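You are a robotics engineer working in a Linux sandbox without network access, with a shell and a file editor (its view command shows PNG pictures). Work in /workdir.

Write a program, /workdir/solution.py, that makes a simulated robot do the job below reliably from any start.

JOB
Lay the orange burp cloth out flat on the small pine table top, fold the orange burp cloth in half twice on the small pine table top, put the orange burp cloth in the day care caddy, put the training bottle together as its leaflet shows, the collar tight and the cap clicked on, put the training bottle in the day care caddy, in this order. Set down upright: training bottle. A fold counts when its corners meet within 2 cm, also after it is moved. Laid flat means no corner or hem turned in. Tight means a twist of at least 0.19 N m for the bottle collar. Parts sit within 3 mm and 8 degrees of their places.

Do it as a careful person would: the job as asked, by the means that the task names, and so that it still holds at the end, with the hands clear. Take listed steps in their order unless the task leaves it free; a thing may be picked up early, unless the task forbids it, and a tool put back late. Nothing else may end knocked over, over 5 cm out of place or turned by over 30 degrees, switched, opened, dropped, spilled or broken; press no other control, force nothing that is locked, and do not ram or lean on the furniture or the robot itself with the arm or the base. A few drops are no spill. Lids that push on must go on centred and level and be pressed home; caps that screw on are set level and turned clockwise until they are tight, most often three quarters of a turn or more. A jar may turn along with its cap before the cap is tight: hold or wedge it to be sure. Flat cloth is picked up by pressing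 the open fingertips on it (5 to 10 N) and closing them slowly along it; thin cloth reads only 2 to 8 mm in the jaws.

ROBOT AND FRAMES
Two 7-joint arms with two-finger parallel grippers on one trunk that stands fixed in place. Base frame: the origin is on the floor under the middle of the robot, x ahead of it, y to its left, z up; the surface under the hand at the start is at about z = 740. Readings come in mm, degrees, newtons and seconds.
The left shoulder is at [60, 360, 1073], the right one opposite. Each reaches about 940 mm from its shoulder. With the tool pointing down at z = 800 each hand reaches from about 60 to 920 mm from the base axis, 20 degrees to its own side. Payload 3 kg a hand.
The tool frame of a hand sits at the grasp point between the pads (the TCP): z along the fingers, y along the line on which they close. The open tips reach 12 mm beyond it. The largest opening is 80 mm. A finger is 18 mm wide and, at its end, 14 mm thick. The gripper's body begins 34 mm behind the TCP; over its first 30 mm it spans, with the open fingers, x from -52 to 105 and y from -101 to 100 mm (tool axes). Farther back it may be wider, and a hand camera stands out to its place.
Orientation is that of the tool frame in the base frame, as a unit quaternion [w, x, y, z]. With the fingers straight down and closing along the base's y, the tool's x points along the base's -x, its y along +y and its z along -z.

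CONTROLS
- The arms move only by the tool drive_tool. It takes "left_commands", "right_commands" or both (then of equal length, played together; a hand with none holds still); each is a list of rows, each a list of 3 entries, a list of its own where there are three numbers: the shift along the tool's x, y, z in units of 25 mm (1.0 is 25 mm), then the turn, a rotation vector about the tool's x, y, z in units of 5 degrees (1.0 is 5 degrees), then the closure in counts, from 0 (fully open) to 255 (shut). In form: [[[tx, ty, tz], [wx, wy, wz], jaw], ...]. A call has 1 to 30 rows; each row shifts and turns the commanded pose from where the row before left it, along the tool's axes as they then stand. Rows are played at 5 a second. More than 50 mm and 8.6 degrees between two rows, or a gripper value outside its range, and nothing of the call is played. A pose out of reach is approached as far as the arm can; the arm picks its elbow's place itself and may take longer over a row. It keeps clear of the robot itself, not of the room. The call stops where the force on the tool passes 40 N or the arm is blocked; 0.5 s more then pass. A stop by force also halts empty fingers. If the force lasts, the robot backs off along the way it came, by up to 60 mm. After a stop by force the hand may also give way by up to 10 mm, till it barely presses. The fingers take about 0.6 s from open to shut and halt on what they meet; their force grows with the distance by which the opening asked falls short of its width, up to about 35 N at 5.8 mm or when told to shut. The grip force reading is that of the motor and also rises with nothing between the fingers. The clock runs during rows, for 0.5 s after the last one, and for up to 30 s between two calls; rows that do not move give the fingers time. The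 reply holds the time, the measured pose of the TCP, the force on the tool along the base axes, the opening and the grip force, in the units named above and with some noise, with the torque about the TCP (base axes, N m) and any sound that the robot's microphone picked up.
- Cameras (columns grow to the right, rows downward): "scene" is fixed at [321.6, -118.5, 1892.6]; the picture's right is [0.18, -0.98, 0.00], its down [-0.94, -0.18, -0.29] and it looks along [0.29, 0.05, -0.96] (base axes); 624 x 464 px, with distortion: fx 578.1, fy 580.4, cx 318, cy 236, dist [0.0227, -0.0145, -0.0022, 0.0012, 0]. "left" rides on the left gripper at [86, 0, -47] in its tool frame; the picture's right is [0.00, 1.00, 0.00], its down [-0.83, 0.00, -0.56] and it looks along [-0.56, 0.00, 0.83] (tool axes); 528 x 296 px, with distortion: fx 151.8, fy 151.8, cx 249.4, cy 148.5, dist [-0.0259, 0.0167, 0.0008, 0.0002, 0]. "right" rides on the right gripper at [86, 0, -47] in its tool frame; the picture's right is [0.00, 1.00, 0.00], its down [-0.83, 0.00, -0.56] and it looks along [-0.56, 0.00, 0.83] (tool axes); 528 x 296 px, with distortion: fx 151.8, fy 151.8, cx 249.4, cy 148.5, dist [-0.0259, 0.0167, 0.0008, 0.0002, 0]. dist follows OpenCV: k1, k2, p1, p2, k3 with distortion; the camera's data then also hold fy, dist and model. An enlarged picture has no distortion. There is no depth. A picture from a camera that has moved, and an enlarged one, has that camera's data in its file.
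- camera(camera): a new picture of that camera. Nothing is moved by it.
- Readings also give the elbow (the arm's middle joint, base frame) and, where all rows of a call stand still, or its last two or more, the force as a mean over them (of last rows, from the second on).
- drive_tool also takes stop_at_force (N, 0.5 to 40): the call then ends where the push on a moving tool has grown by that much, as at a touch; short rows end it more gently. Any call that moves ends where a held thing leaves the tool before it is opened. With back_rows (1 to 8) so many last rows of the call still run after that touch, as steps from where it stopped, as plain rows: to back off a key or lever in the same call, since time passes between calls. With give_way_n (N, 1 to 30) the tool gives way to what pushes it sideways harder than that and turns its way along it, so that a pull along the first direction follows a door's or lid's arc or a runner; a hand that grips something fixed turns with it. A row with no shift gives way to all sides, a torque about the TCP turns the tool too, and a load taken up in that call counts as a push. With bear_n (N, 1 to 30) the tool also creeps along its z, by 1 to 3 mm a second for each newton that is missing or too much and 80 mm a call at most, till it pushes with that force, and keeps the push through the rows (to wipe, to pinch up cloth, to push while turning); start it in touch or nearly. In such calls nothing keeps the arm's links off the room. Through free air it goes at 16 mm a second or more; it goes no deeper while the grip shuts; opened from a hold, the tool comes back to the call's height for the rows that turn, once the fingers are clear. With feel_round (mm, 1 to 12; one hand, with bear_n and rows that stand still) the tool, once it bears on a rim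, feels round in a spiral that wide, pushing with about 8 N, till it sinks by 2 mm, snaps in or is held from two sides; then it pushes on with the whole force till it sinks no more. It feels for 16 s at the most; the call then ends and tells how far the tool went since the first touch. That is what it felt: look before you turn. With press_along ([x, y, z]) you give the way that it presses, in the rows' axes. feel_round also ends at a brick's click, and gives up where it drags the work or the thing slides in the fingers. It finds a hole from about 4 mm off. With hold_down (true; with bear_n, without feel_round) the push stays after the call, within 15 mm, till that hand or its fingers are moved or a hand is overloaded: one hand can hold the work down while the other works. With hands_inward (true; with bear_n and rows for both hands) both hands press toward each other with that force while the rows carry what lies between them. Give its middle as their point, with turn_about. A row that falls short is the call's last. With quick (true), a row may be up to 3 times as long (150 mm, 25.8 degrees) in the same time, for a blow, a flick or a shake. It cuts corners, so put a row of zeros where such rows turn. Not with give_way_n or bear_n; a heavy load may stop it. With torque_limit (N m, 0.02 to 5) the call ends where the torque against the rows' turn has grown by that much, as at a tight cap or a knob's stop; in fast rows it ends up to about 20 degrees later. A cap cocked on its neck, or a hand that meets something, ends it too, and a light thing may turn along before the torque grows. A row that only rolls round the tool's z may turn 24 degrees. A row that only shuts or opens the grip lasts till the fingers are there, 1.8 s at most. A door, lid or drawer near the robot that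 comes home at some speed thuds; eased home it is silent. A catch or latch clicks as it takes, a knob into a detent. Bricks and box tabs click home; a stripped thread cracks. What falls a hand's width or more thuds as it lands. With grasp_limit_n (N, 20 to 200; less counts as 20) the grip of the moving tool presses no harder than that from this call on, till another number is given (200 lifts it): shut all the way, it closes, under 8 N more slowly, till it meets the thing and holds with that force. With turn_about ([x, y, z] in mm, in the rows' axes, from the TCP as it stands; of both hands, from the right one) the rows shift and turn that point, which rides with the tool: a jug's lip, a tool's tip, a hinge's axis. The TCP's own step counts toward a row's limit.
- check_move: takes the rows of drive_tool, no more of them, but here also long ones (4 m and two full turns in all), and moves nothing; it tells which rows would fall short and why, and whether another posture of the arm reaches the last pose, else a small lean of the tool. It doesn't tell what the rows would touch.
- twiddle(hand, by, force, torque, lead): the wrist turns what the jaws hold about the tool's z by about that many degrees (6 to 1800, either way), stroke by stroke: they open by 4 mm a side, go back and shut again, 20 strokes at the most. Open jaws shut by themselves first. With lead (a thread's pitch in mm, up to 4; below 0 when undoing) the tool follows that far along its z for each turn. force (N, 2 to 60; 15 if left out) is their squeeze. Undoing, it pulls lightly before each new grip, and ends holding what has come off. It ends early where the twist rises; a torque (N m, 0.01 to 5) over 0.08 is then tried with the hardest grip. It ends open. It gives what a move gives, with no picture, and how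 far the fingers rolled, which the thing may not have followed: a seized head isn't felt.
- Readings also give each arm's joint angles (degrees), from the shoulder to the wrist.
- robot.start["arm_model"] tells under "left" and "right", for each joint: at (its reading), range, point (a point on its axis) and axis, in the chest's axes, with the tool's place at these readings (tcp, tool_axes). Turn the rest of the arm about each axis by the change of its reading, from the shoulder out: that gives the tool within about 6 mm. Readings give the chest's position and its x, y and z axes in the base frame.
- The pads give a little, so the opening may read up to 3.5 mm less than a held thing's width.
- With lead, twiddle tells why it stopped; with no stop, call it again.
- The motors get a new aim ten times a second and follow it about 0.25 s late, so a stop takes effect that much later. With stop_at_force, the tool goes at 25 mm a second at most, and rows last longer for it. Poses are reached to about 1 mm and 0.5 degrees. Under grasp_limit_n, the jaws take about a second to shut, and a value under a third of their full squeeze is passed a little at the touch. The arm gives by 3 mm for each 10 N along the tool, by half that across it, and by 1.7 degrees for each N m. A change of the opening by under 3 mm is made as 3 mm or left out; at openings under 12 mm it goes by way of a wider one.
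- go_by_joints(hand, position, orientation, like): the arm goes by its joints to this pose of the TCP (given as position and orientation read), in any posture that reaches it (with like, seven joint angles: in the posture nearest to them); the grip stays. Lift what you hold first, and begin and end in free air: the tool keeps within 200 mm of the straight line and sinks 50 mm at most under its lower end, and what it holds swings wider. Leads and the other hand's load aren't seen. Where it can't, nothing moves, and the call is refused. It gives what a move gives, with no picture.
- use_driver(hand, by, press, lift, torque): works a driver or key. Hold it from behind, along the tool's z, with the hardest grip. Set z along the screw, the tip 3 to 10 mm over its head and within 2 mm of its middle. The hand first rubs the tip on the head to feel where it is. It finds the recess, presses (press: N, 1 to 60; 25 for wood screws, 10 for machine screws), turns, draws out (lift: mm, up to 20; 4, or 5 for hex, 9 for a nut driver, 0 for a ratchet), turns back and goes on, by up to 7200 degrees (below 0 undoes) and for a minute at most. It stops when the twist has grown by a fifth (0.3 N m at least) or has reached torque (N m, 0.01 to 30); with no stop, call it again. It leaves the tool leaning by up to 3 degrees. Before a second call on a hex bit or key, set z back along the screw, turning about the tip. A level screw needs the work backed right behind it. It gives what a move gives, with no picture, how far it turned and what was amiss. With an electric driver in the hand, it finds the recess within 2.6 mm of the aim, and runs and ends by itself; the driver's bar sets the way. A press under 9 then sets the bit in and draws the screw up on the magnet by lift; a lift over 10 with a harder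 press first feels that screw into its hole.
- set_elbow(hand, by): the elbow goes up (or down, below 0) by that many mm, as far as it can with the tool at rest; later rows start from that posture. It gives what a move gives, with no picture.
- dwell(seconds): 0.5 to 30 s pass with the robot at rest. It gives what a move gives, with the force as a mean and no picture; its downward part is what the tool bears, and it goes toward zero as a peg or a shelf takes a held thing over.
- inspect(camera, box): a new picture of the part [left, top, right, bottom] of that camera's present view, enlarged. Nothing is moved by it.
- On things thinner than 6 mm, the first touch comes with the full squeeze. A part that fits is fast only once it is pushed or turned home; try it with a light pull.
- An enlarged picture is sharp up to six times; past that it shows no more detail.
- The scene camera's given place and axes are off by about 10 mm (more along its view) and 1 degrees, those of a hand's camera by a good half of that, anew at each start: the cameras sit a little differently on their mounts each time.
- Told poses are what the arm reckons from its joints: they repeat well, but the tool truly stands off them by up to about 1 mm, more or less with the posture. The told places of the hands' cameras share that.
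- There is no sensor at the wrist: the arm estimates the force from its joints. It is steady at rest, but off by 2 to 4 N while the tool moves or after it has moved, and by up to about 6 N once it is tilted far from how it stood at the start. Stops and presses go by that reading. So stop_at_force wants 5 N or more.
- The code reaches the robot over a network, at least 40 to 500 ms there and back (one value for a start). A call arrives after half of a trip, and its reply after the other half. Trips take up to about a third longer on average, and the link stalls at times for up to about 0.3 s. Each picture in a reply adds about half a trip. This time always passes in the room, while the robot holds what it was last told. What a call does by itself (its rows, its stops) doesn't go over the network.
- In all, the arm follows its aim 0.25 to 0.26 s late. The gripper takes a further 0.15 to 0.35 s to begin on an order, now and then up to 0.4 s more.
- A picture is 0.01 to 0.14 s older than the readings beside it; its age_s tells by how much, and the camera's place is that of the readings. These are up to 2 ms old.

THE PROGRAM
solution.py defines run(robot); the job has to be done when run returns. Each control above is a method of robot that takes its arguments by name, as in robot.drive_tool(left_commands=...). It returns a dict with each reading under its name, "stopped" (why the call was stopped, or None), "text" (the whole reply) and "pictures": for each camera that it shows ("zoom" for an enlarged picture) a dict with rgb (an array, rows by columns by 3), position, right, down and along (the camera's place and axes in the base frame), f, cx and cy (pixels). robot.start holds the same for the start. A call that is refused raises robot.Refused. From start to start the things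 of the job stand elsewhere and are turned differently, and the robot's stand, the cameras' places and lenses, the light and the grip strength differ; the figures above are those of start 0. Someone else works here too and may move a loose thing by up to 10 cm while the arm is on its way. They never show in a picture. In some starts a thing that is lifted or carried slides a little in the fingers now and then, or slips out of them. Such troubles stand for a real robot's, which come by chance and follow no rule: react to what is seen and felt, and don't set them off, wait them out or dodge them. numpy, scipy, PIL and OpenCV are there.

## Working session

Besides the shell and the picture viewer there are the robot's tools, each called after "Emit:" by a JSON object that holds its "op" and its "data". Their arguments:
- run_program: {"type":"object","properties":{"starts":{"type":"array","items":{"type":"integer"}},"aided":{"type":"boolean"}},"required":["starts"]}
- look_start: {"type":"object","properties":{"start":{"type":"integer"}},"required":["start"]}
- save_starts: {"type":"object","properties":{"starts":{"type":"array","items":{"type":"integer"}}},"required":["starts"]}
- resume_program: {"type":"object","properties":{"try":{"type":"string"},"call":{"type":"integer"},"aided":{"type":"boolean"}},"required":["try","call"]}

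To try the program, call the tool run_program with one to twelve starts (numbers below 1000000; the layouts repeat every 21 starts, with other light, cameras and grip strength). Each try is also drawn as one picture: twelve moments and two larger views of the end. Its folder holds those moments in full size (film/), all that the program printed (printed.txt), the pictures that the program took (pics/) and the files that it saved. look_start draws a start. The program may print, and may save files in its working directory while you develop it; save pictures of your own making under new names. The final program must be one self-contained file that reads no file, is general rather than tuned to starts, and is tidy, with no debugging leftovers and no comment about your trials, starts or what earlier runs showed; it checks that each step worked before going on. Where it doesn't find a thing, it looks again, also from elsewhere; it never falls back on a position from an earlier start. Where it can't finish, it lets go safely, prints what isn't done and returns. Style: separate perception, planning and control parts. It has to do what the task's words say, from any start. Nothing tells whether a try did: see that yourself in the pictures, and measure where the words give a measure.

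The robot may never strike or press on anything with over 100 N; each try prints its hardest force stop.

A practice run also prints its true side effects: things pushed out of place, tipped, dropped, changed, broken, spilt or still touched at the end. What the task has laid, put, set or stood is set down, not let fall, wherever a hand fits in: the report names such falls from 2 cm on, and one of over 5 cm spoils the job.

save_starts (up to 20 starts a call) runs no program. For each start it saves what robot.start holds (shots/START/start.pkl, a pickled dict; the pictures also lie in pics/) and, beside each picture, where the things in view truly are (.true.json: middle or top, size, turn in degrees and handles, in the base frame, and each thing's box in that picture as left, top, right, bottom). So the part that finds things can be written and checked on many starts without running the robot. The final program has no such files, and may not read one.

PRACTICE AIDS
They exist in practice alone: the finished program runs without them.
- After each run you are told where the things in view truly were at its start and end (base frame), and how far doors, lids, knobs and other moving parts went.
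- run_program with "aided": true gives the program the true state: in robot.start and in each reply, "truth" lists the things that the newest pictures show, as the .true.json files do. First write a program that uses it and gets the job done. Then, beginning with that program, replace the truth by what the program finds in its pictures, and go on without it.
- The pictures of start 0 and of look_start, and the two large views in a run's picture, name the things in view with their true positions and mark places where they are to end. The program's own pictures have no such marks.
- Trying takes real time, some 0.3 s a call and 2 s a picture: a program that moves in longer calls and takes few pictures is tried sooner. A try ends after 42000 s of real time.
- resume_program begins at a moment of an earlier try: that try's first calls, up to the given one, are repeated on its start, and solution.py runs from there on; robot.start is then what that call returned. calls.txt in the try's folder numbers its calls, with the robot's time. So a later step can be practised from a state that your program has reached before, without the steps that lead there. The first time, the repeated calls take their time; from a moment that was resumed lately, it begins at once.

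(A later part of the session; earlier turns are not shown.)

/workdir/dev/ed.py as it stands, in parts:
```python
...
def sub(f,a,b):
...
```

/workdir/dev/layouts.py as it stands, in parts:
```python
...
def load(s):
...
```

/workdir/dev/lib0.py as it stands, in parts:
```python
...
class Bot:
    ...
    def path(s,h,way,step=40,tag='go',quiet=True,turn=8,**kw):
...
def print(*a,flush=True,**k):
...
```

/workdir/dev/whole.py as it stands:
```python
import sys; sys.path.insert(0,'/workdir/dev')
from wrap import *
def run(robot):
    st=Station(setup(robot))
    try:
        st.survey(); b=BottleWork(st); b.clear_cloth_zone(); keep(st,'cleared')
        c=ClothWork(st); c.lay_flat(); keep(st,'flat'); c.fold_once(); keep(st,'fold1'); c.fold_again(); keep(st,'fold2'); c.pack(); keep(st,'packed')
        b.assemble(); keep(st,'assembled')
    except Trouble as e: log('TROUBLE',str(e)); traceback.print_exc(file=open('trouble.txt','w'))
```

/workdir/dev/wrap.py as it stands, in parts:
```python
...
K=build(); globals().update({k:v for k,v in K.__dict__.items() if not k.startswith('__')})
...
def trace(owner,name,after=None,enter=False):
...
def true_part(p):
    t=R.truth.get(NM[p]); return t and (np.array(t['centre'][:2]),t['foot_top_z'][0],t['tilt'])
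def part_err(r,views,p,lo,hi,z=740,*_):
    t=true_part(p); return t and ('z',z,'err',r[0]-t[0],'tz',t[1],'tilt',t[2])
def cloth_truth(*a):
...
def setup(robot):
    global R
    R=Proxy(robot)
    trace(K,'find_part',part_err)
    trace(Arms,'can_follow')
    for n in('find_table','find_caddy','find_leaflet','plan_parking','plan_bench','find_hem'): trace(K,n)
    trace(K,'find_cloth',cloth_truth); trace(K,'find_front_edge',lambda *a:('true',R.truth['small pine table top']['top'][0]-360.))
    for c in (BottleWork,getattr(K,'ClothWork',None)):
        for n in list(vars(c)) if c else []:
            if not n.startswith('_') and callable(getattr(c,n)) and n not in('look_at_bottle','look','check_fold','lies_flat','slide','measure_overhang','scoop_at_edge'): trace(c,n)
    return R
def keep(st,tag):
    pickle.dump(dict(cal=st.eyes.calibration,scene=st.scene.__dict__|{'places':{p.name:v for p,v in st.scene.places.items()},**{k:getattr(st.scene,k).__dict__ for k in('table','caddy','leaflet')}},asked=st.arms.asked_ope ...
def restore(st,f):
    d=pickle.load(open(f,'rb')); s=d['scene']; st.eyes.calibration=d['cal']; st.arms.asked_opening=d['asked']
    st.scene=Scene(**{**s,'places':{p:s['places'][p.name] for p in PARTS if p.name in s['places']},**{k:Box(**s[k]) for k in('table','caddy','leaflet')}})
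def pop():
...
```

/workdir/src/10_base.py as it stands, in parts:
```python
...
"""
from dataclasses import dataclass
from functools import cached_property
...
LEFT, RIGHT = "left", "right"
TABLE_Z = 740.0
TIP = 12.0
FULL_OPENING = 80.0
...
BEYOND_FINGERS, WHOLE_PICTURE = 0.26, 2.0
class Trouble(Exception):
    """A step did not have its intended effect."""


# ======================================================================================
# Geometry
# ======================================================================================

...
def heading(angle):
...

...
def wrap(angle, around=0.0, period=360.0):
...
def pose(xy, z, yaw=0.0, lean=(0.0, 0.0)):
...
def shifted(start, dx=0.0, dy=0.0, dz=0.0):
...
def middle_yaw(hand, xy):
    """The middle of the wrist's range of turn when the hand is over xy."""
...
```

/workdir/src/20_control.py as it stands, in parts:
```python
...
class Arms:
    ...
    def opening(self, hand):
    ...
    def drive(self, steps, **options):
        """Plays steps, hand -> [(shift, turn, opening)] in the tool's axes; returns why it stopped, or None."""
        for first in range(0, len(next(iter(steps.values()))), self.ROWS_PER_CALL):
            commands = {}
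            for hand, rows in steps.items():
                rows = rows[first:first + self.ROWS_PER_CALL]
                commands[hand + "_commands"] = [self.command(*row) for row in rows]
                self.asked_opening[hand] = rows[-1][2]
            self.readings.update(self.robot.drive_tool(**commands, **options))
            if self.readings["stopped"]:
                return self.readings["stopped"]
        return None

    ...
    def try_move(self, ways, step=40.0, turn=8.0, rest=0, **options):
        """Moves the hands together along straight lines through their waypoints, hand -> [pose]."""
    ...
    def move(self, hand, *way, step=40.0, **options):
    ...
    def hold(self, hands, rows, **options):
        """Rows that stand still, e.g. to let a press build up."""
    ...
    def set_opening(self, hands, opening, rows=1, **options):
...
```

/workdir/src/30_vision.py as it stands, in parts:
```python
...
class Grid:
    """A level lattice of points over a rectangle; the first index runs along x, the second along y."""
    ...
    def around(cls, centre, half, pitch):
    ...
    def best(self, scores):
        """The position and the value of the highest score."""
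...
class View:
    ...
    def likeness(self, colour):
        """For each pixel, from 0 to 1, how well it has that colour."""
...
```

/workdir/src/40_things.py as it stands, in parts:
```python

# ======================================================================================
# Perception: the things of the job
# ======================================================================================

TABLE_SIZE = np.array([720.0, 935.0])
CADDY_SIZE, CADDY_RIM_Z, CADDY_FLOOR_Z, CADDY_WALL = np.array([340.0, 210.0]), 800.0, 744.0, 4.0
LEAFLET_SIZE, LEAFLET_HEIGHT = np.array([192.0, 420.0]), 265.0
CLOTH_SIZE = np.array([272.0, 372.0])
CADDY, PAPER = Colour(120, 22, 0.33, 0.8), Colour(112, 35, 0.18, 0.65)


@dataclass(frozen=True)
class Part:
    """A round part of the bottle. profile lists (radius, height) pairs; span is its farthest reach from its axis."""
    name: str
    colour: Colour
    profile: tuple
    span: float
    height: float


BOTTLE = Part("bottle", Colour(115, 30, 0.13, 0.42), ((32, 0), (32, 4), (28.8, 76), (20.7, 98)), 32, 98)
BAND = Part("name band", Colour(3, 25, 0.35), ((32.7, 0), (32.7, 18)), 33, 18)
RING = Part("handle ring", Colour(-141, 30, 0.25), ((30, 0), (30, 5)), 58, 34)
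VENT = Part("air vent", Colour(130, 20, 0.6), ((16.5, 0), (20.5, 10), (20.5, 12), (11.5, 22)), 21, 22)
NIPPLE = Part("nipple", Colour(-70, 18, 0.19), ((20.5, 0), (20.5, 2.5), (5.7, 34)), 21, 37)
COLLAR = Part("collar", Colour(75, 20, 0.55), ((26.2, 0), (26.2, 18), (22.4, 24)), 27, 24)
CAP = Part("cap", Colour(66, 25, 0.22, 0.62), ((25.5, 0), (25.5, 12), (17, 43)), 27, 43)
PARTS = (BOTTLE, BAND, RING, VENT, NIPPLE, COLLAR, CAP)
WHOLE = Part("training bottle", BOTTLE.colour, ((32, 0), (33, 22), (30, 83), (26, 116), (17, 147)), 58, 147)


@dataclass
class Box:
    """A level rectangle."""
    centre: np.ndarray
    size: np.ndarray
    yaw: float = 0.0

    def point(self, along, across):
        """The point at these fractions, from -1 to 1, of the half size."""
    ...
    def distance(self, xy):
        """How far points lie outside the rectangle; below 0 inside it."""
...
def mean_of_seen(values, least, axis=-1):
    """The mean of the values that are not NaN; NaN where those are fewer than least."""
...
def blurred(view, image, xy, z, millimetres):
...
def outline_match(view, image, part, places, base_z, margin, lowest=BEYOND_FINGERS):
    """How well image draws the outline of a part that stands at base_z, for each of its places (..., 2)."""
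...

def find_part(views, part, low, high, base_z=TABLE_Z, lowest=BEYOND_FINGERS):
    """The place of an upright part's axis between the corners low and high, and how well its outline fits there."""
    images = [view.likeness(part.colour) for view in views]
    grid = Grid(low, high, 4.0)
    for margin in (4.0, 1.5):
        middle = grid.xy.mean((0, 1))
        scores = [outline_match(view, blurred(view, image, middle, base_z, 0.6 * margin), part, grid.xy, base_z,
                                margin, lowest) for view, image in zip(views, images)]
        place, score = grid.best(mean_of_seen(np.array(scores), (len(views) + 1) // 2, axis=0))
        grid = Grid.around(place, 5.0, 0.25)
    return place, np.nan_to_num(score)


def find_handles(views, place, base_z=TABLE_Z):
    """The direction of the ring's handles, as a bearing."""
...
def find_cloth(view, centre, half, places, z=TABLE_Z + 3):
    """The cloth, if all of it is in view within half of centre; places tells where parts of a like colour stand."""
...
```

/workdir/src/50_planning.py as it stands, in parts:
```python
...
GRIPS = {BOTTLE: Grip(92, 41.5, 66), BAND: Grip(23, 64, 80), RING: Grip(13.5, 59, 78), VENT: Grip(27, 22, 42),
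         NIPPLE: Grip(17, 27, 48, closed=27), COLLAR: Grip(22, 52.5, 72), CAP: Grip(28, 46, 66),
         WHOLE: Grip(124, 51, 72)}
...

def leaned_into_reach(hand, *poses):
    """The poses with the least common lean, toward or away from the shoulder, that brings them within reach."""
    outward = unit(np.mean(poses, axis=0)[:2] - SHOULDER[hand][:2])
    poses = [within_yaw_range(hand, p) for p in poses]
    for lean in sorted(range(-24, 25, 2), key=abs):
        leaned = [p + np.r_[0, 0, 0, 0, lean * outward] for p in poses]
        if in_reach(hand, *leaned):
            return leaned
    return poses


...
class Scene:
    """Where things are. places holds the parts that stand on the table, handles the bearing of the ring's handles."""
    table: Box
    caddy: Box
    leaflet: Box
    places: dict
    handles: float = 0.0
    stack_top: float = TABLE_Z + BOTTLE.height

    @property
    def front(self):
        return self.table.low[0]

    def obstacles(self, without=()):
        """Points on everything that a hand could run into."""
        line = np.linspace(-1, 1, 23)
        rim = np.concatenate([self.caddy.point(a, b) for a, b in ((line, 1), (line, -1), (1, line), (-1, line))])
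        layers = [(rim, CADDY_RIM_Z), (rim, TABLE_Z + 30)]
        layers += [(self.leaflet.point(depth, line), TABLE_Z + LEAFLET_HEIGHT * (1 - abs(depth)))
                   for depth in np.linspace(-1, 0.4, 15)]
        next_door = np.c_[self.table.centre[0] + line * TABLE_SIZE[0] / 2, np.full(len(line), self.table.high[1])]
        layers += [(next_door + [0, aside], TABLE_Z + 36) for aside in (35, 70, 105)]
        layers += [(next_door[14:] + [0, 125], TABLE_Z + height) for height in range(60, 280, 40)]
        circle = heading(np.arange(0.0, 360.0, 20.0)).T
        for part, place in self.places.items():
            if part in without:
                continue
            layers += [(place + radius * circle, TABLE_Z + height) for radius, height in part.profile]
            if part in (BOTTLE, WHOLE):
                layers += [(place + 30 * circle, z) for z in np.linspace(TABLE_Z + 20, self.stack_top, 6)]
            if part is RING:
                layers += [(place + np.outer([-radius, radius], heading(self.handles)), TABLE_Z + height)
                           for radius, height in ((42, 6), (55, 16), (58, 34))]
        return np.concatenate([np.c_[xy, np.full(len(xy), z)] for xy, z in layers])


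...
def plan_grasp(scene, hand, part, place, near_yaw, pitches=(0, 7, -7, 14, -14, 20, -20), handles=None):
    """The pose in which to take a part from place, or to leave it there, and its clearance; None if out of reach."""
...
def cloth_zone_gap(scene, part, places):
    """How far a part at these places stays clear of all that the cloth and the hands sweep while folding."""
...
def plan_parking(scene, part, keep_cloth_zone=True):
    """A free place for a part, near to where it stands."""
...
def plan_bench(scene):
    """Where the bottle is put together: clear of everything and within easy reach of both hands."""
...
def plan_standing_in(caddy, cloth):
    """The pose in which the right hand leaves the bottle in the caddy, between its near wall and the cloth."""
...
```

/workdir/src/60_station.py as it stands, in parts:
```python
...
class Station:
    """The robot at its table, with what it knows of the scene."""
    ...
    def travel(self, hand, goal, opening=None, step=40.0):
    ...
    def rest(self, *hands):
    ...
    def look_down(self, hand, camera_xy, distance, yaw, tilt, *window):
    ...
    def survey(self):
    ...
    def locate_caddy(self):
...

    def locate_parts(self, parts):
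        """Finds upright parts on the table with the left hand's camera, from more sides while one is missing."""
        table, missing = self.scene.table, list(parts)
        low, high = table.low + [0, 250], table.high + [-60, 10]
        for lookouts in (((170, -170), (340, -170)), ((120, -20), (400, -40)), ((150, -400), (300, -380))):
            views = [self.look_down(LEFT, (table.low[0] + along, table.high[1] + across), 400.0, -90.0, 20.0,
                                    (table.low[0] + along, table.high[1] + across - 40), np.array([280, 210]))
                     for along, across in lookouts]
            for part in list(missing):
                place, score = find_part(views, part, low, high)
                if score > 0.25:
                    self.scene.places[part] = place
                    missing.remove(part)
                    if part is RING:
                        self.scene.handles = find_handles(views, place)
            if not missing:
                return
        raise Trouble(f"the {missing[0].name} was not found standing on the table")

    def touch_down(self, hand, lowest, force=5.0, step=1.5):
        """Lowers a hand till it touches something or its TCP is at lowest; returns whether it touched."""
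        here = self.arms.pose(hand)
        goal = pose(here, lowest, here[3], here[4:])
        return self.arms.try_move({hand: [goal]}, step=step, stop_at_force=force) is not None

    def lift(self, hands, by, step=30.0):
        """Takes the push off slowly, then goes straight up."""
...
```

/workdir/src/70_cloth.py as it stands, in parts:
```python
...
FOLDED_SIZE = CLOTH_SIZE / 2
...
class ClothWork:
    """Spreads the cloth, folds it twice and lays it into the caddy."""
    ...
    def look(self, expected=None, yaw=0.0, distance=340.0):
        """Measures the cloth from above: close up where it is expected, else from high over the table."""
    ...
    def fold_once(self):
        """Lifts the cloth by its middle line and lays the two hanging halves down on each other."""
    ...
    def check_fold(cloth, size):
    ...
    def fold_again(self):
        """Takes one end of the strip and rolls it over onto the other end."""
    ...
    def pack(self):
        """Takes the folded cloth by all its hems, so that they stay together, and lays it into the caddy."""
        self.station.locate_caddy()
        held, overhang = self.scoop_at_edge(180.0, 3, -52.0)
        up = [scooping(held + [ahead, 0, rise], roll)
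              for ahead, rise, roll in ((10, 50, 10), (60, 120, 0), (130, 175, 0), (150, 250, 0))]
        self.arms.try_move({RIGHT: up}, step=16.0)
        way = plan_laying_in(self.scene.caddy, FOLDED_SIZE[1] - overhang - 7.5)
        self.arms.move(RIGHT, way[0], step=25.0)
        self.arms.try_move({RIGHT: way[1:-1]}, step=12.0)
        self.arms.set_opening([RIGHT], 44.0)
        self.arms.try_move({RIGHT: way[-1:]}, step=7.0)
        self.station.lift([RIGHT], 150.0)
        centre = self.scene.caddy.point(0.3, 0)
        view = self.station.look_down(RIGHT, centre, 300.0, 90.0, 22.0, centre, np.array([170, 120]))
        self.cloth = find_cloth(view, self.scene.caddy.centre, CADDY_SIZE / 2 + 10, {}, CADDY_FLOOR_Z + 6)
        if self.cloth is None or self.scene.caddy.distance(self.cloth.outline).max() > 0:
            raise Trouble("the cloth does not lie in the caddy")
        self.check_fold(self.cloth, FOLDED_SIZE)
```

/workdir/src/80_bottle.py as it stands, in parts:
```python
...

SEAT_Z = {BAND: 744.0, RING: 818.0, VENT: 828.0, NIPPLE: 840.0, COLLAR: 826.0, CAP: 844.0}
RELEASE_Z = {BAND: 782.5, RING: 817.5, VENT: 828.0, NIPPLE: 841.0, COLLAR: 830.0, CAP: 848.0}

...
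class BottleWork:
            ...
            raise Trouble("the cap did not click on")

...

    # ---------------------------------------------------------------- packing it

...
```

```bash
cd /workdir && python - <<'E'
import sys; sys.path.insert(0,'/workdir/dev')
from ed import *
sub('10_base.py','''    """A step did not have its intended effect."""
''','''    """A step did not have its intended effect."""


class Dropped(Trouble):
    """What a hand held has slipped out of it."""
''')
sub('20_control.py','''            if self.readings["stopped"]:
                return''','''            if "left the tool" in (self.readings["stopped"] or ""):
                raise Dropped("something slipped out of a hand")
            if self.readings["stopped"]:
                return''')
fn('40_things.py','find_part','''
def find_upright(views, marks, low, high, lowest=BEYOND_FINGERS):
    """The axis, between the corners low and high, of a stack of (part, base height), and how well its outlines fit."""
    layers = [(view, view.likeness(part.colour), part, z) for view in views for part, z in marks]
    grid = Grid(low, high, 4.0)
    for margin in (4.0, 1.5):
        middle = grid.xy.mean((0, 1))
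        scores = [outline_match(view, blurred(view, image, middle, z, 0.6 * margin), part, grid.xy, z, margin, lowest)
                  for view, image, part, z in layers]
        place, score = grid.best(mean_of_seen(np.array(scores), (len(layers) + 1) // 2, axis=0))
        grid = Grid.around(place, 5.0, 0.25)
    return place, np.nan_to_num(score)
''')
sub('40_things.py','''WHOLE = Part(''','''SEAT_Z = {BAND: 744.0, RING: 818.0, VENT: 828.0, NIPPLE: 840.0, COLLAR: 826.0, CAP: 844.0}
WHOLE = Part(''')
fn('50_planning.py','leaned_into_reach','')
sub('50_planning.py','''    """Where things are. places holds the parts that stand on the table, handles the bearing of the ring's handles."""''',
'''    """Where things are: places holds the parts that stand on the table, fitted those that are on the bottle."""''')
sub('50_planning.py','''    handles: float = 0.0
    stack_top: float = TABLE_Z + BOTTLE.height

''','''    fitted: tuple = ()
    handles: float = 0.0

    @property
    def stack_top(self):
        return max([TABLE_Z + BOTTLE.height] + [SEAT_Z[part] + part.height for part in self.fitted if part is not RING])

    def marks(self, part):
        """The parts, with their base heights, by which a thing that stands on the table is best seen."""
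        on_it = self.fitted if part in (BOTTLE, WHOLE) else ()
        return [(mark, SEAT_Z[mark]) for mark in (BAND, RING) if mark in on_it] or [(part, TABLE_Z)]

    def ring_z(self, part):
        """The height of the handle ring if it is, or is on, that part."""
        return dict(self.marks(part)).get(RING)

''')
sub('50_planning.py','''            if part is RING:
                layers += [(place + np.outer([-radius, radius], heading(self.handles)), TABLE_Z + height)''','''            if self.ring_z(part):
                layers += [(place + np.outer([-radius, radius], heading(self.handles)), self.ring_z(part) + height)''')
sub('60_station.py','''                place, score = find_part(views, part, low, high)
                if score > 0.25:
                    self.scene.places[part] = place
                    missing.remove(part)
                    if part is RING:
                        self.scene.handles = find_handles(views, place)
''','''                if self.note_part(views, part, low, high, 0.25):
                    missing.remove(part)
''')
sub('60_station.py','''    def touch_down(''','''    def note_part(self, views, part, low, high, least):
        """Notes where a part stands if the views show it well enough between these corners; returns whether they do."""
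        place, score = find_upright(views, self.scene.marks(part), low, high)
        if score > least:
            self.scene.places[part] = place
            if self.scene.ring_z(part):
                self.scene.handles = find_handles(views, place, self.scene.ring_z(part))
        return score > least

    def sight(self, hand, part):
        """Looks from where the hand is at the place of a part; returns whether it stands there, and notes just where."""
        place = self.scene.places[part]
        view = self.eyes.look(hand, place, 62.0, (TABLE_Z, TABLE_Z + part.height))
        return self.note_part([view], part, place - 20, place + 21, 0.25)

    def touch_down(''')
open('/workdir/src/60_station.py','a').write('''
    def let_go(self):
        """Sets down whatever the hands hold and takes them clear."""
        for hand in (LEFT, RIGHT):
            with suppress(Trouble):
                if 0.6 < self.arms.opening(hand) and self.arms.asked_opening[hand] <= GRIPS[NIPPLE].closed:
                    self.touch_down(hand, TABLE_Z + TIP + 5, force=6.0, step=5.0)
                    self.arms.set_opening([hand], min(self.arms.opening(hand) + 20, FULL_OPENING))
            with suppress(Trouble):
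                self.load[hand] = None
                self.lift([hand], max(10.0, 980.0 - self.arms.pose(hand)[2]))
                if self.scene:
                    self.rest(hand)
''')
sub('10_base.py','from dataclasses','from contextlib import suppress\nfrom dataclasses')
open('/workdir/src/80_bottle.py','w').write('''

# ======================================================================================
# The job: the bottle
# ======================================================================================

RELEASE_Z = {BAND: 782.5, RING: 817.5, VENT: 828.0, NIPPLE: 841.0, COLLAR: 830.0, CAP: 848.0}


class BottleWork:
    """Moves the bottle's parts with the left hand, puts them together, and packs the bottle with the right."""

    def __init__(self, station):
        self.station, self.arms, self.eyes, self.scene = station, station.arms, station.eyes, station.scene

    # ---------------------------------------------------------------- taking and leaving parts

    def hover_over(self, hand, part, pitches):
        """Brings the open hand over a part, looks again till the part is where it was thought; returns the grasp."""
        scene = self.scene
        for _ in range(5):
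            place, handles = scene.places[part], scene.handles
            plan = plan_grasp(scene, hand, part, place, self.arms.pose(hand)[3], pitches,
                              handles if scene.ring_z(part) else None)
            if plan is None or plan[1] < 1:
                raise Trouble(f"the {part.name} cannot be reached")
            grasp = plan[0]
            self.station.travel(hand, shifted(grasp, dz=100), GRIPS[part].opening)
            if not self.station.sight(hand, part):
                self.station.locate_parts([part])
            elif np.linalg.norm(scene.places[part] - place) < 8 and abs(wrap(scene.handles - handles, 0, 180)) < 12:
                return pose(scene.places[part], grasp[2], grasp[3], grasp[4:])
        raise Trouble(f"the {part.name} could not be pinned down")

    def take(self, hand, part, pitches=(0, 7, -7, 14, -14, 20, -20)):
        """Picks a part off the table; returns the pose in which it was gripped."""
        grip = GRIPS[part]
        for _ in range(3):
            grasp = self.hover_over(hand, part, pitches)
            above = max(TABLE_Z + part.height + TIP + 4 - grasp[2], 10.0)
            self.arms.move(hand, shifted(grasp, dz=above), step=25.0, tolerance=1.5)
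            self.station.touch_down(hand, grasp[2], force=9.0, step=5.0)
            if self.arms.pose(hand)[2] < grasp[2] + 2.5:
                self.arms.set_opening([hand], grip.closed, rows=3, grasp_limit_n=20)
                if abs(self.arms.opening(hand) - grip.width) < 4:
                    self.station.load[hand] = part
                    self.arms.move(hand, shifted(grasp, dz=14), step=7.0)
                    return grasp
            self.arms.set_opening([hand], grip.opening)
            self.station.lift([hand], 100)
        raise Trouble(f"the {part.name} could not be gripped")

    def offset_in_hand(self, view, part):
        """How far the held part seems to sit from its place between the fingers; raises Dropped if it is gone."""
        here, grip = self.arms.pose(LEFT), GRIPS[part]
        seen, score = find_upright([view], [(part, here[2] - grip.height)], here[:2] - 24, here[:2] + 25, WHOLE_PICTURE)
        if self.arms.opening(LEFT) < 0.6 * grip.width or (grip.closed and score < 0.1):
            raise Dropped(f"the {part.name} slipped out of the hand")
        return np.linalg.norm(seen - here[:2]) if score > 0.1 else np.inf

    def set_down(self, part, place, pitch, handles):
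        """Stands the held part on the table; handles is the bearing of the ring's handles less the hand's yaw."""
        plan = plan_grasp(self.scene, LEFT, part, place, self.arms.pose(LEFT)[3], [pitch])
        if plan is None:
            raise Trouble(f"there is no way to set the {part.name} down")
        self.station.travel(LEFT, shifted(plan[0], dz=16), step=25.0)
        self.station.touch_down(LEFT, plan[0][2] + 0.3, force=6.0, step=2.5)
        self.arms.set_opening([LEFT], GRIPS[part].opening)
        self.station.load[LEFT] = None
        self.scene.places[part] = place
        if part is RING:
            self.scene.handles = plan[0][3] + handles
        self.station.lift([LEFT], 100)

    def find_dropped(self, hand, part):
        self.station.load[hand] = None
        self.arms.set_opening([hand], FULL_OPENING)
        self.station.lift([hand], 60)
        self.station.locate_parts([part])

    def shift(self, part, choose_place):
        """Moves a part to the place that choose_place gives, and sees that it stands there."""
        for _ in range(4):
            try:
                grasp = self.take(LEFT, part)
                self.set_down(part, choose_place(), grasp[4:] @ heading(grasp[3]), self.scene.handles - grasp[3])
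                if self.station.sight(LEFT, part):
                    return
            except Dropped:
                pass
            self.find_dropped(LEFT, part)
        raise Trouble(f"the {part.name} could not be moved")

    def clear_cloth_zone(self):
        for part in sorted(PARTS, key=lambda p: -p.height):
            if cloth_zone_gap(self.scene, part, self.scene.places[part]) < 0:
                self.shift(part, lambda: plan_parking(self.scene, part))
        self.station.rest(LEFT)

    # ---------------------------------------------------------------- putting the bottle together

    def look_at_bottle(self):
        """Notes where the bottle stands under the hand; returns the view, or None if it is not there."""
        place = self.scene.places[BOTTLE]
        view = self.eyes.look(LEFT, place, 45.0, (TABLE_Z, self.arms.pose(LEFT)[2]))
        return view if self.station.note_part([view], BOTTLE, place - 20, place + 21, 0.2) else None

    def bring_over_bottle(self, part, yaw):
        """Carries the held part over the bottle; returns the pose there, or None if the part sits badly."""
        z = self.scene.stack_top + 22 + GRIPS[part].height
        for _ in range(3):
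            place = self.scene.places[BOTTLE]
            self.station.travel(LEFT, pose(place, z, yaw), step=30.0)
            view = self.look_at_bottle()
            if view is None:
                raise Trouble("the bottle is not where it was")
            if self.offset_in_hand(view, part) > 2.5:
                return None
            if np.linalg.norm(self.scene.places[BOTTLE] - place) < 6:
                return pose(self.scene.places[BOTTLE], z, yaw)
        return None

    def lower_onto_bottle(self, part, over):
        """Lowers the held part to its seat; returns whether it got there."""
        z = RELEASE_Z[part] + GRIPS[part].height
        self.arms.move(LEFT, shifted(over, dz=-16), step=8.0, tolerance=1.0)
        self.station.touch_down(LEFT, z + 6, force=7.0, step=4.0)
        self.station.touch_down(LEFT, z, force=6.0, step=1.5)
        return self.arms.pose(LEFT)[2] < z + 2.5

    def sits_right(self, part):
        """Whether a part that was let go sits on the bottle's axis at the height of its seat."""
        self.station.travel(LEFT, pose(self.scene.places[BOTTLE], self.scene.stack_top + 70, self.arms.pose(LEFT)[3]))
        view, axis = self.look_at_bottle(), self.scene.places[BOTTLE]
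        if view is None:
            return False
        seen, score = find_upright([view], [(part, SEAT_Z[part])], axis - 12, axis + 13)
        return score > 0.2 and np.linalg.norm(seen - axis) < 3.0

    def fit(self, part):
        """Takes a part from the table and puts it on the bottle."""
        grip = GRIPS[part]
        for _ in range(5):
            try:
                if plan_grasp(self.scene, LEFT, part, self.scene.places[part], 0.0, [0]) is None:
                    self.shift(part, lambda: plan_parking(self.scene, part, keep_cloth_zone=False))
                grasp = self.take(LEFT, part, [0])
                handles = self.scene.handles - grasp[3]
                middle = middle_yaw(LEFT, self.scene.places[BOTTLE])
                over = self.bring_over_bottle(part, middle + (150.0 if part is COLLAR else 0.0))
                if over is not None and self.lower_onto_bottle(part, over):
                    break
                self.station.lift([LEFT], max(10.0, self.scene.stack_top + 22 + grip.height - self.arms.pose(LEFT)[2]))
                self.set_down(part, self.scene.places[part], 0.0, handles)
            except Dropped:
                self.find_dropped(LEFT, part)
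        else:
            raise Trouble(f"the {part.name} could not be put on the bottle")
        del self.scene.places[part]
        self.station.load[LEFT] = None
        if part is COLLAR:
            self.screw_collar_tight()
        else:
            self.arms.set_opening([LEFT], min(grip.opening, grip.width + 16))
        self.scene.fitted += (part,)
        self.station.lift([LEFT], self.scene.stack_top + 30 - self.arms.pose(LEFT)[2])
        if part is CAP:
            self.press_cap_home()
        if not self.sits_right(part):
            raise Trouble(f"the {part.name} does not sit right on the bottle")

    def roll(self, degrees, per_row, **options):
        """Turns the left hand clockwise, seen from above; returns how far it went and why it stopped."""
        start, rows = self.arms.pose(LEFT)[3], int(np.ceil(abs(degrees) / per_row))
        row = ((0, 0, 0), (0, 0, degrees / rows), self.arms.asked_opening[LEFT])
        stopped = self.arms.drive({LEFT: [row] * rows}, **options)
        return start - self.arms.pose(LEFT)[3], stopped

    def screw_collar_tight(self):
        """Runs the held collar down, then twists it by its boss, pressing the bottle to the table, till it stalls."""
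        start = self.arms.pose(LEFT)
        self.arms.hold([LEFT], 3, bear_n=10)
        self.roll(300.0, 12.0, bear_n=10)
        stalls = 0
        for _ in range(6):
            self.arms.try_move({LEFT: [shifted(self.arms.pose(LEFT), dz=1)]})
            self.arms.set_opening([LEFT], 58.0)
            here = self.arms.pose(LEFT)
            self.arms.move(LEFT, pose(here, 874.0, here[3]), step=10.0)
            self.roll(here[3] - start[3], 22.0)
            self.arms.asked_opening[LEFT] = 50.0
            self.arms.move(LEFT, pose(here, 874.0, start[3]), pose(here, 863.0, start[3]), step=5.0)
            self.arms.hold([LEFT], 3, bear_n=6)
            self.arms.set_opening([LEFT], 0.0, rows=2, grasp_limit_n=200)
            self.arms.hold([LEFT], 5, bear_n=30)
            gone, stopped = self.roll(300.0, 2.0, bear_n=30, torque_limit=0.3)
            stalls = stalls + 1 if stopped and "torque" in stopped else 0
            if stalls >= 2 and gone < 20:
                self.arms.set_opening([LEFT], 54.0, grasp_limit_n=20)
                self.scene.places[BOTTLE] = self.arms.pose(LEFT)[:2]
                return
        raise Trouble("the collar did not come tight")

    def press_cap_home(self):
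        """Presses on the cap with the shut fingertips till it clicks."""
        home = SEAT_Z[CAP] + CAP.height + TIP
        here = self.arms.pose(LEFT)
        self.arms.set_opening([LEFT], 0.0)
        self.arms.move(LEFT, pose(here, home + 14, here[3]), step=8.0)
        for force in (8, 18, 30, 30):
            self.arms.hold([LEFT], 5, bear_n=force)
        clicked = self.arms.pose(LEFT)[2] < home + 2
        self.station.lift([LEFT], 50)
        if not clicked:
            raise Trouble("the cap did not click on")

    def assemble(self):
        self.station.rest(RIGHT)
        self.shift(BOTTLE, lambda: plan_bench(self.scene))
        for part in PARTS[1:]:
            self.fit(part)
        self.scene.places[WHOLE] = self.scene.places.pop(BOTTLE)

    # ---------------------------------------------------------------- packing it

    def pack(self):
        """Lifts the finished bottle by the foot of its cap and stands it in the caddy."""
        station = self.station
        for _ in range(3):
            station.rest(LEFT)
            station.locate_caddy()
            release = plan_standing_in(self.scene.caddy, station.look_into_caddy())
            try:
                self.take(RIGHT, WHOLE, [release[4]])
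                station.travel(RIGHT, shifted(release, dz=CADDY_RIM_Z + 20 - CADDY_FLOOR_Z), step=20.0)
                self.arms.move(RIGHT, shifted(release, dz=30), step=12.0)
                station.touch_down(RIGHT, release[2] + 8, force=6.0, step=5.0)
                station.touch_down(RIGHT, release[2] - 4, force=5.0, step=1.5)
                break
            except Dropped:
                self.find_dropped(RIGHT, WHOLE)
        else:
            raise Trouble("the bottle could not be carried to the caddy")
        self.arms.set_opening([RIGHT], GRIPS[WHOLE].opening)
        station.load[RIGHT] = None
        station.lift([RIGHT], 110)
        self.scene.places[WHOLE] = release[:2]
        if not station.sight(RIGHT, WHOLE):
            raise Trouble("the bottle does not stand upright in the caddy")
''')
sub('70_cloth.py','''        centre = self.scene.caddy.point(0.3, 0)
        view = self.station.look_down(RIGHT, centre, 300.0, 90.0, 22.0, centre, np.array([170, 120]))
        self.cloth = find_cloth(view, self.scene.caddy.centre, CADDY_SIZE / 2 + 10, {}, CADDY_FLOOR_Z + 6)
        if self.cloth is None or self.scene.caddy.distance(self.cloth.outline).max() > 0:
            raise Trouble("the cloth does not lie in the caddy")
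        self.check_fold(self.cloth, FOLDED_SIZE)''','''        self.check_fold(self.station.look_into_caddy(), FOLDED_SIZE)''')
sub('60_station.py','''    def locate_parts(''','''    def look_into_caddy(self):
        """The cloth as it lies in the caddy."""
        caddy = self.scene.caddy
        for along in (0.3, 0.0, 0.5):
            view = self.look_down(RIGHT, caddy.point(along, 0), 300.0, 90.0, 22.0, caddy.centre, CADDY_SIZE / 2 + 10)
            cloth = find_cloth(view, caddy.centre, CADDY_SIZE / 2 + 10, {}, CADDY_FLOOR_Z + 6)
            if cloth is not None and caddy.distance(cloth.outline).max() < 0:
                return cloth
        raise Trouble("the cloth does not lie in the caddy")

    def locate_parts(''')
open('/workdir/src/90_run.py','w').write('''

# ======================================================================================
# The job
# ======================================================================================

STEPS = ("lay the cloth out flat", "fold the cloth in half twice", "put the cloth in the caddy",
         "put the bottle together", "put the bottle in the caddy")


def do_job(station, done):
    """Does the steps in their order and adds each one to done once it has been seen to have worked."""
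    station.survey()
    cloth, bottle = ClothWork(station), BottleWork(station)
    bottle.clear_cloth_zone()
    for step, action in zip(STEPS, (cloth.lay_flat, cloth.fold, cloth.pack, bottle.assemble, bottle.pack)):
        action()
        done.append(step)
    station.rest(LEFT, RIGHT)


def run(robot):
    station, done = Station(robot), []
    try:
        do_job(station, done)
    except (Trouble, robot.Refused) as trouble:
        with suppress(robot.Refused):
            station.let_go()
        print(f"Stopped: {trouble}.")
    left = [step for step in STEPS if step not in done]
    print("Not done: " + "; ".join(left) + "." if left else "The job is done.")
''')
sub('70_cloth.py','''    # ---------------------------------------------------------------- packing it''','''    def fold(self):
        self.fold_once()
        self.fold_again()

    # ---------------------------------------------------------------- packing it''')
W='/workdir/dev/wrap.py'
sub(W,'''def part_err(r,views,p,lo,hi,z=740,*_):
    t=true_part(p); return t and ('z',z,'err',r[0]-t[0],'tz',t[1],'tilt',t[2])''','''def part_err(r,views,m,*_):
    t=true_part(m[0][0]); return t and ('err',r[0]-t[0],'tz',t[1],'tilt',t[2])''')
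sub(W,"trace(K,'find_part',part_err)","trace(K,'find_upright',part_err); trace(K,'find_handles',lambda *a:R.truth.get('handle ring',{}).get('turn'))")
sub(W,"if a is None: return str(a)","zz") if 0 else None
sub(W,"'places':{p.name:v for p,v in st.scene.places.items()},","'places':{p.name:v for p,v in st.scene.places.items()},'fitted':[p.name for p in st.scene.fitted],")
sub(W,"""    st.scene=Scene(**{**s,'places':{p:s['places'][p.name] for p in PARTS if""","""    s.pop('stack_top',0); st.scene=Scene(**{**s,'fitted':tuple(p for p in PARTS if p.name in s.get('fitted',())),'places':{p:s['places'][p.name] for p in (*PARTS,WHOLE) if""")
sub(W,"'scoop_at_edge'): trace(c,n)","'scoop_at_edge','fold'): trace(c,n)\n    trace(Station,'let_go',enter=True)")
open('/workdir/dev/whole.py','w').write('''from wrap import *
import wrap
def keeping(cls,name,tag):
    fn=getattr(cls,name)
    def w(s,*a,**k):
        r=fn(s,*a,**k); keep(s.station,tag if not a else a[0].name.split()[-1]); return r
    setattr(cls,name,w)
def hooks():
    for c,n,t in((BottleWork,'clear_cloth_zone','cleared'),(ClothWork,'lay_flat','flat'),(ClothWork,'fold_once','fold1'),(ClothWork,'fold_again','fold2'),(ClothWork,'pack','packed'),(BottleWork,'fit',''),(BottleWork,'assemble','assembled')): keeping(c,n,t)
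def run(robot):
    R=setup(robot); hooks(); K.run(R)
''')
E
cat > dev/use.sh <<'E'
#!/bin/bash
# use.sh NAME: point solution.py at a dev module; use.sh final: build the self-contained file
if [ "$1" = final ]; then cat /workdir/src/*.py > /workdir/solution.py; else printf "import sys; sys.path.insert(0,'/workdir/dev')\nfrom $1 import run\n" > /workdir/solution.py; fi
E
chmod +x dev/use.sh; dev/use.sh whole; python -c "
import sys; sys.path.insert(0,'dev'); import whole,pickle
d=pickle.load(open('data/102.pkl','rb')); print(d['truth']['handle ring']); print(d['truth']['bottle collar'])"; python -m pyflakes --version 2>/dev/null
```

```text
{'name': 'handle ring', 'centre': [308.0, 289.0, 757.0], 'size': [115.0, 60.0, 34.0], 'yaw': 73.0, 'tilt': 0, 'foot_top_z': [740.0, 774.0]}
{'name': 'bottle collar', 'centre': [315.0, 158.0, 752.0], 'size': [54.0, 54.0, 24.0], 'yaw': -32.0, 'tilt': 0, 'foot_top_z': [740.0, 764.0]}
```

```bash
cd /workdir && sed -i "s/get('turn')/get('yaw')/" dev/wrap.py
```

```text
(no output)
```

Emit:
{"op": "run_program", "data": {"starts": [0,18], "aided": true}}

```text
start 0: the program ran to its end; ended at 675 s after 406 calls; force stops 0; side effects: none; picture: runs/093_start0/film.png
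truly, at the start (base frame, mm): orange burp cloth middle [529.0, -68.0, 751.0], its own corners [[441.0, -174.0, 741.0], [679.0, -225.0, 745.0], [620.0, 39.0, 741.0], [379.0, 89.0, 742.0]], 60% lying open; small pine table top top [710.0, -82.0, 740.0], turned 90.0 degrees; day caddy top [570.0, -395.0, 744.0], turned -90.0 degrees; training bottle middle [588.0, 118.0, 789.0], turned 34.0 degrees; name band middle [740.0, 122.0, 749.0], turned 53.0 degrees; handle ring middle [458.0, 172.0, 757.0], turned 69.0 degrees; air vent middle [418.0, 339.0, 751.0], turned -42.0 degrees; bottle nipple middle [567.0, 296.0, 758.0], turned 58.0 degrees; bottle collar middle [659.0, 233.0, 752.0], turned 110.0 degrees; travel cap middle [829.0, 279.0, 761.0], turned -152.0 degrees; day care caddy middle [570.0, -395.0, 770.0], turned -90.0 degrees; lemon bar middle [500.0, 483.0, 754.0], turned -89.0 degrees; chocolate chip blondie middle [610.0, 483.0, 754.0], turned -93.0 degrees; small baking sheet middle [555.0, 520.0, 746.0], turned -90.0 degrees
truly, at the end (base frame, mm): orange burp cloth middle [584.0, -396.0, 747.0], its own corners [[495.0, -330.0, 746.0], [494.0, -331.0, 745.0], [492.0, -343.0, 748.0], [487.0, -339.0, 747.0]], 27% lying open; small pine table top top [710.0, -82.0, 740.0], turned 90.0 degrees; day caddy top [570.0, -395.0, 744.0], turned -90.0 degrees; training bottle middle [465.0, -2.0, 789.0], turned 37.0 degrees; name band middle [464.0, -2.0, 754.0], turned 0.0 degrees; handle ring middle [465.0, -2.0, 835.0], turned 92.0 degrees; air vent middle [465.0, -1.0, 839.0], turned -40.0 degrees; bottle nipple middle [465.0, -1.0, 859.0], turned 5.0 degrees; bottle collar middle [659.0, 233.0, 752.0], turned 110.0 degrees; travel cap middle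 [829.0, 279.0, 761.0], turned -152.0 degrees; lemon bar middle [500.0, 483.0, 754.0], turned -89.0 degrees; day care caddy middle [570.0, -395.0, 770.0], turned -90.0 degrees; fudge brownie middle [500.0, 558.0, 754.0], turned -87.0 degrees; small baking sheet middle [555.0, 520.0, 746.0], turned -90.0 degrees; chocolate chip blondie middle [610.0, 483.0, 754.0], turned -93.0 degrees; raspberry bar middle [610.0, 558.0, 754.0], turned -91.0 degrees
Stopped: the nipple was not found standing on the table.
Not done: put the bottle together; put the bottle in the caddy.

start 18: the program ran to its end; ended at 468 s after 294 calls; force stops 0; side effects: none; picture: runs/093_start18/film.png
truly, at the start (base frame, mm): orange burp cloth middle [413.0, -72.0, 751.0], its own corners [[318.0, -171.0, 741.0], [557.0, -235.0, 745.0], [509.0, 31.0, 741.0], [269.0, 91.0, 742.0]], 60% lying open; small pine table top top [610.0, -82.0, 740.0], turned 90.0 degrees; day caddy top [470.0, -395.0, 744.0], turned -90.0 degrees; training bottle middle [541.0, 211.0, 789.0], turned -7.0 degrees; name band middle [765.0, 264.0, 749.0], turned -86.0 degrees; handle ring middle [308.0, 289.0, 757.0], turned 73.0 degrees; air vent middle [415.0, 147.0, 751.0], turned 150.0 degrees; bottle nipple middle [642.0, 163.0, 758.0], turned -101.0 degrees; bottle collar middle [315.0, 158.0, 752.0], turned -32.0 degrees; travel cap middle [793.0, 166.0, 761.0], turned 102.0 degrees; bottle leaflet middle [794.0, -157.0, 873.0], turned -96.0 degrees; day care caddy middle [470.0, -395.0, 770.0], turned -90.0 degrees; chocolate chip blondie middle [510.0, 483.0, 754.0], turned -93.0 degrees
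truly, at the end (base frame, mm): orange burp cloth middle [497.0, -326.0, 759.0], its own corners [[569.0, -200.0, 741.0], [567.0, -198.0, 741.0], [406.0, -330.0, 748.0], [386.0, -328.0, 749.0]], 33% lying open; small pine table top top [610.0, -82.0, 740.0], turned 90.0 degrees; day caddy top [470.0, -395.0, 744.0], turned -90.0 degrees; training bottle middle [536.0, 271.0, 789.0], turned -11.0 degrees; name band middle [765.0, 264.0, 749.0], turned -86.0 degrees; handle ring middle [308.0, 289.0, 757.0], turned 73.0 degrees; air vent middle [416.0, 169.0, 751.0], turned 143.0 degrees; bottle nipple middle [642.0, 163.0, 758.0], turned -101.0 degrees; bottle collar middle [426.0, 341.0, 752.0], turned 14.0 degrees; travel cap middle [793.0, 166.0, 761.0], turned 102.0 degrees; day care caddy middle [470.0, -395.0, 770.0], turned -90.0 degrees; lemon bar middle [400.0, 483.0, 754.0], turned -89.0 degrees; chocolate chip blondie middle [510.0, 483.0, 754.0], turned -93.0 degrees; small baking sheet middle [455.0, 520.0, 746.0], turned -90.0 degrees; fudge brownie middle [400.0, 558.0, 754.0], turned -87.0 degrees; raspberry bar middle [510.0, 558.0, 754.0], turned -91.0 degrees
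Stopped: the cloth does not lie in the caddy.
Not done: put the cloth in the caddy; put the bottle together; put the bottle in the caddy.
```

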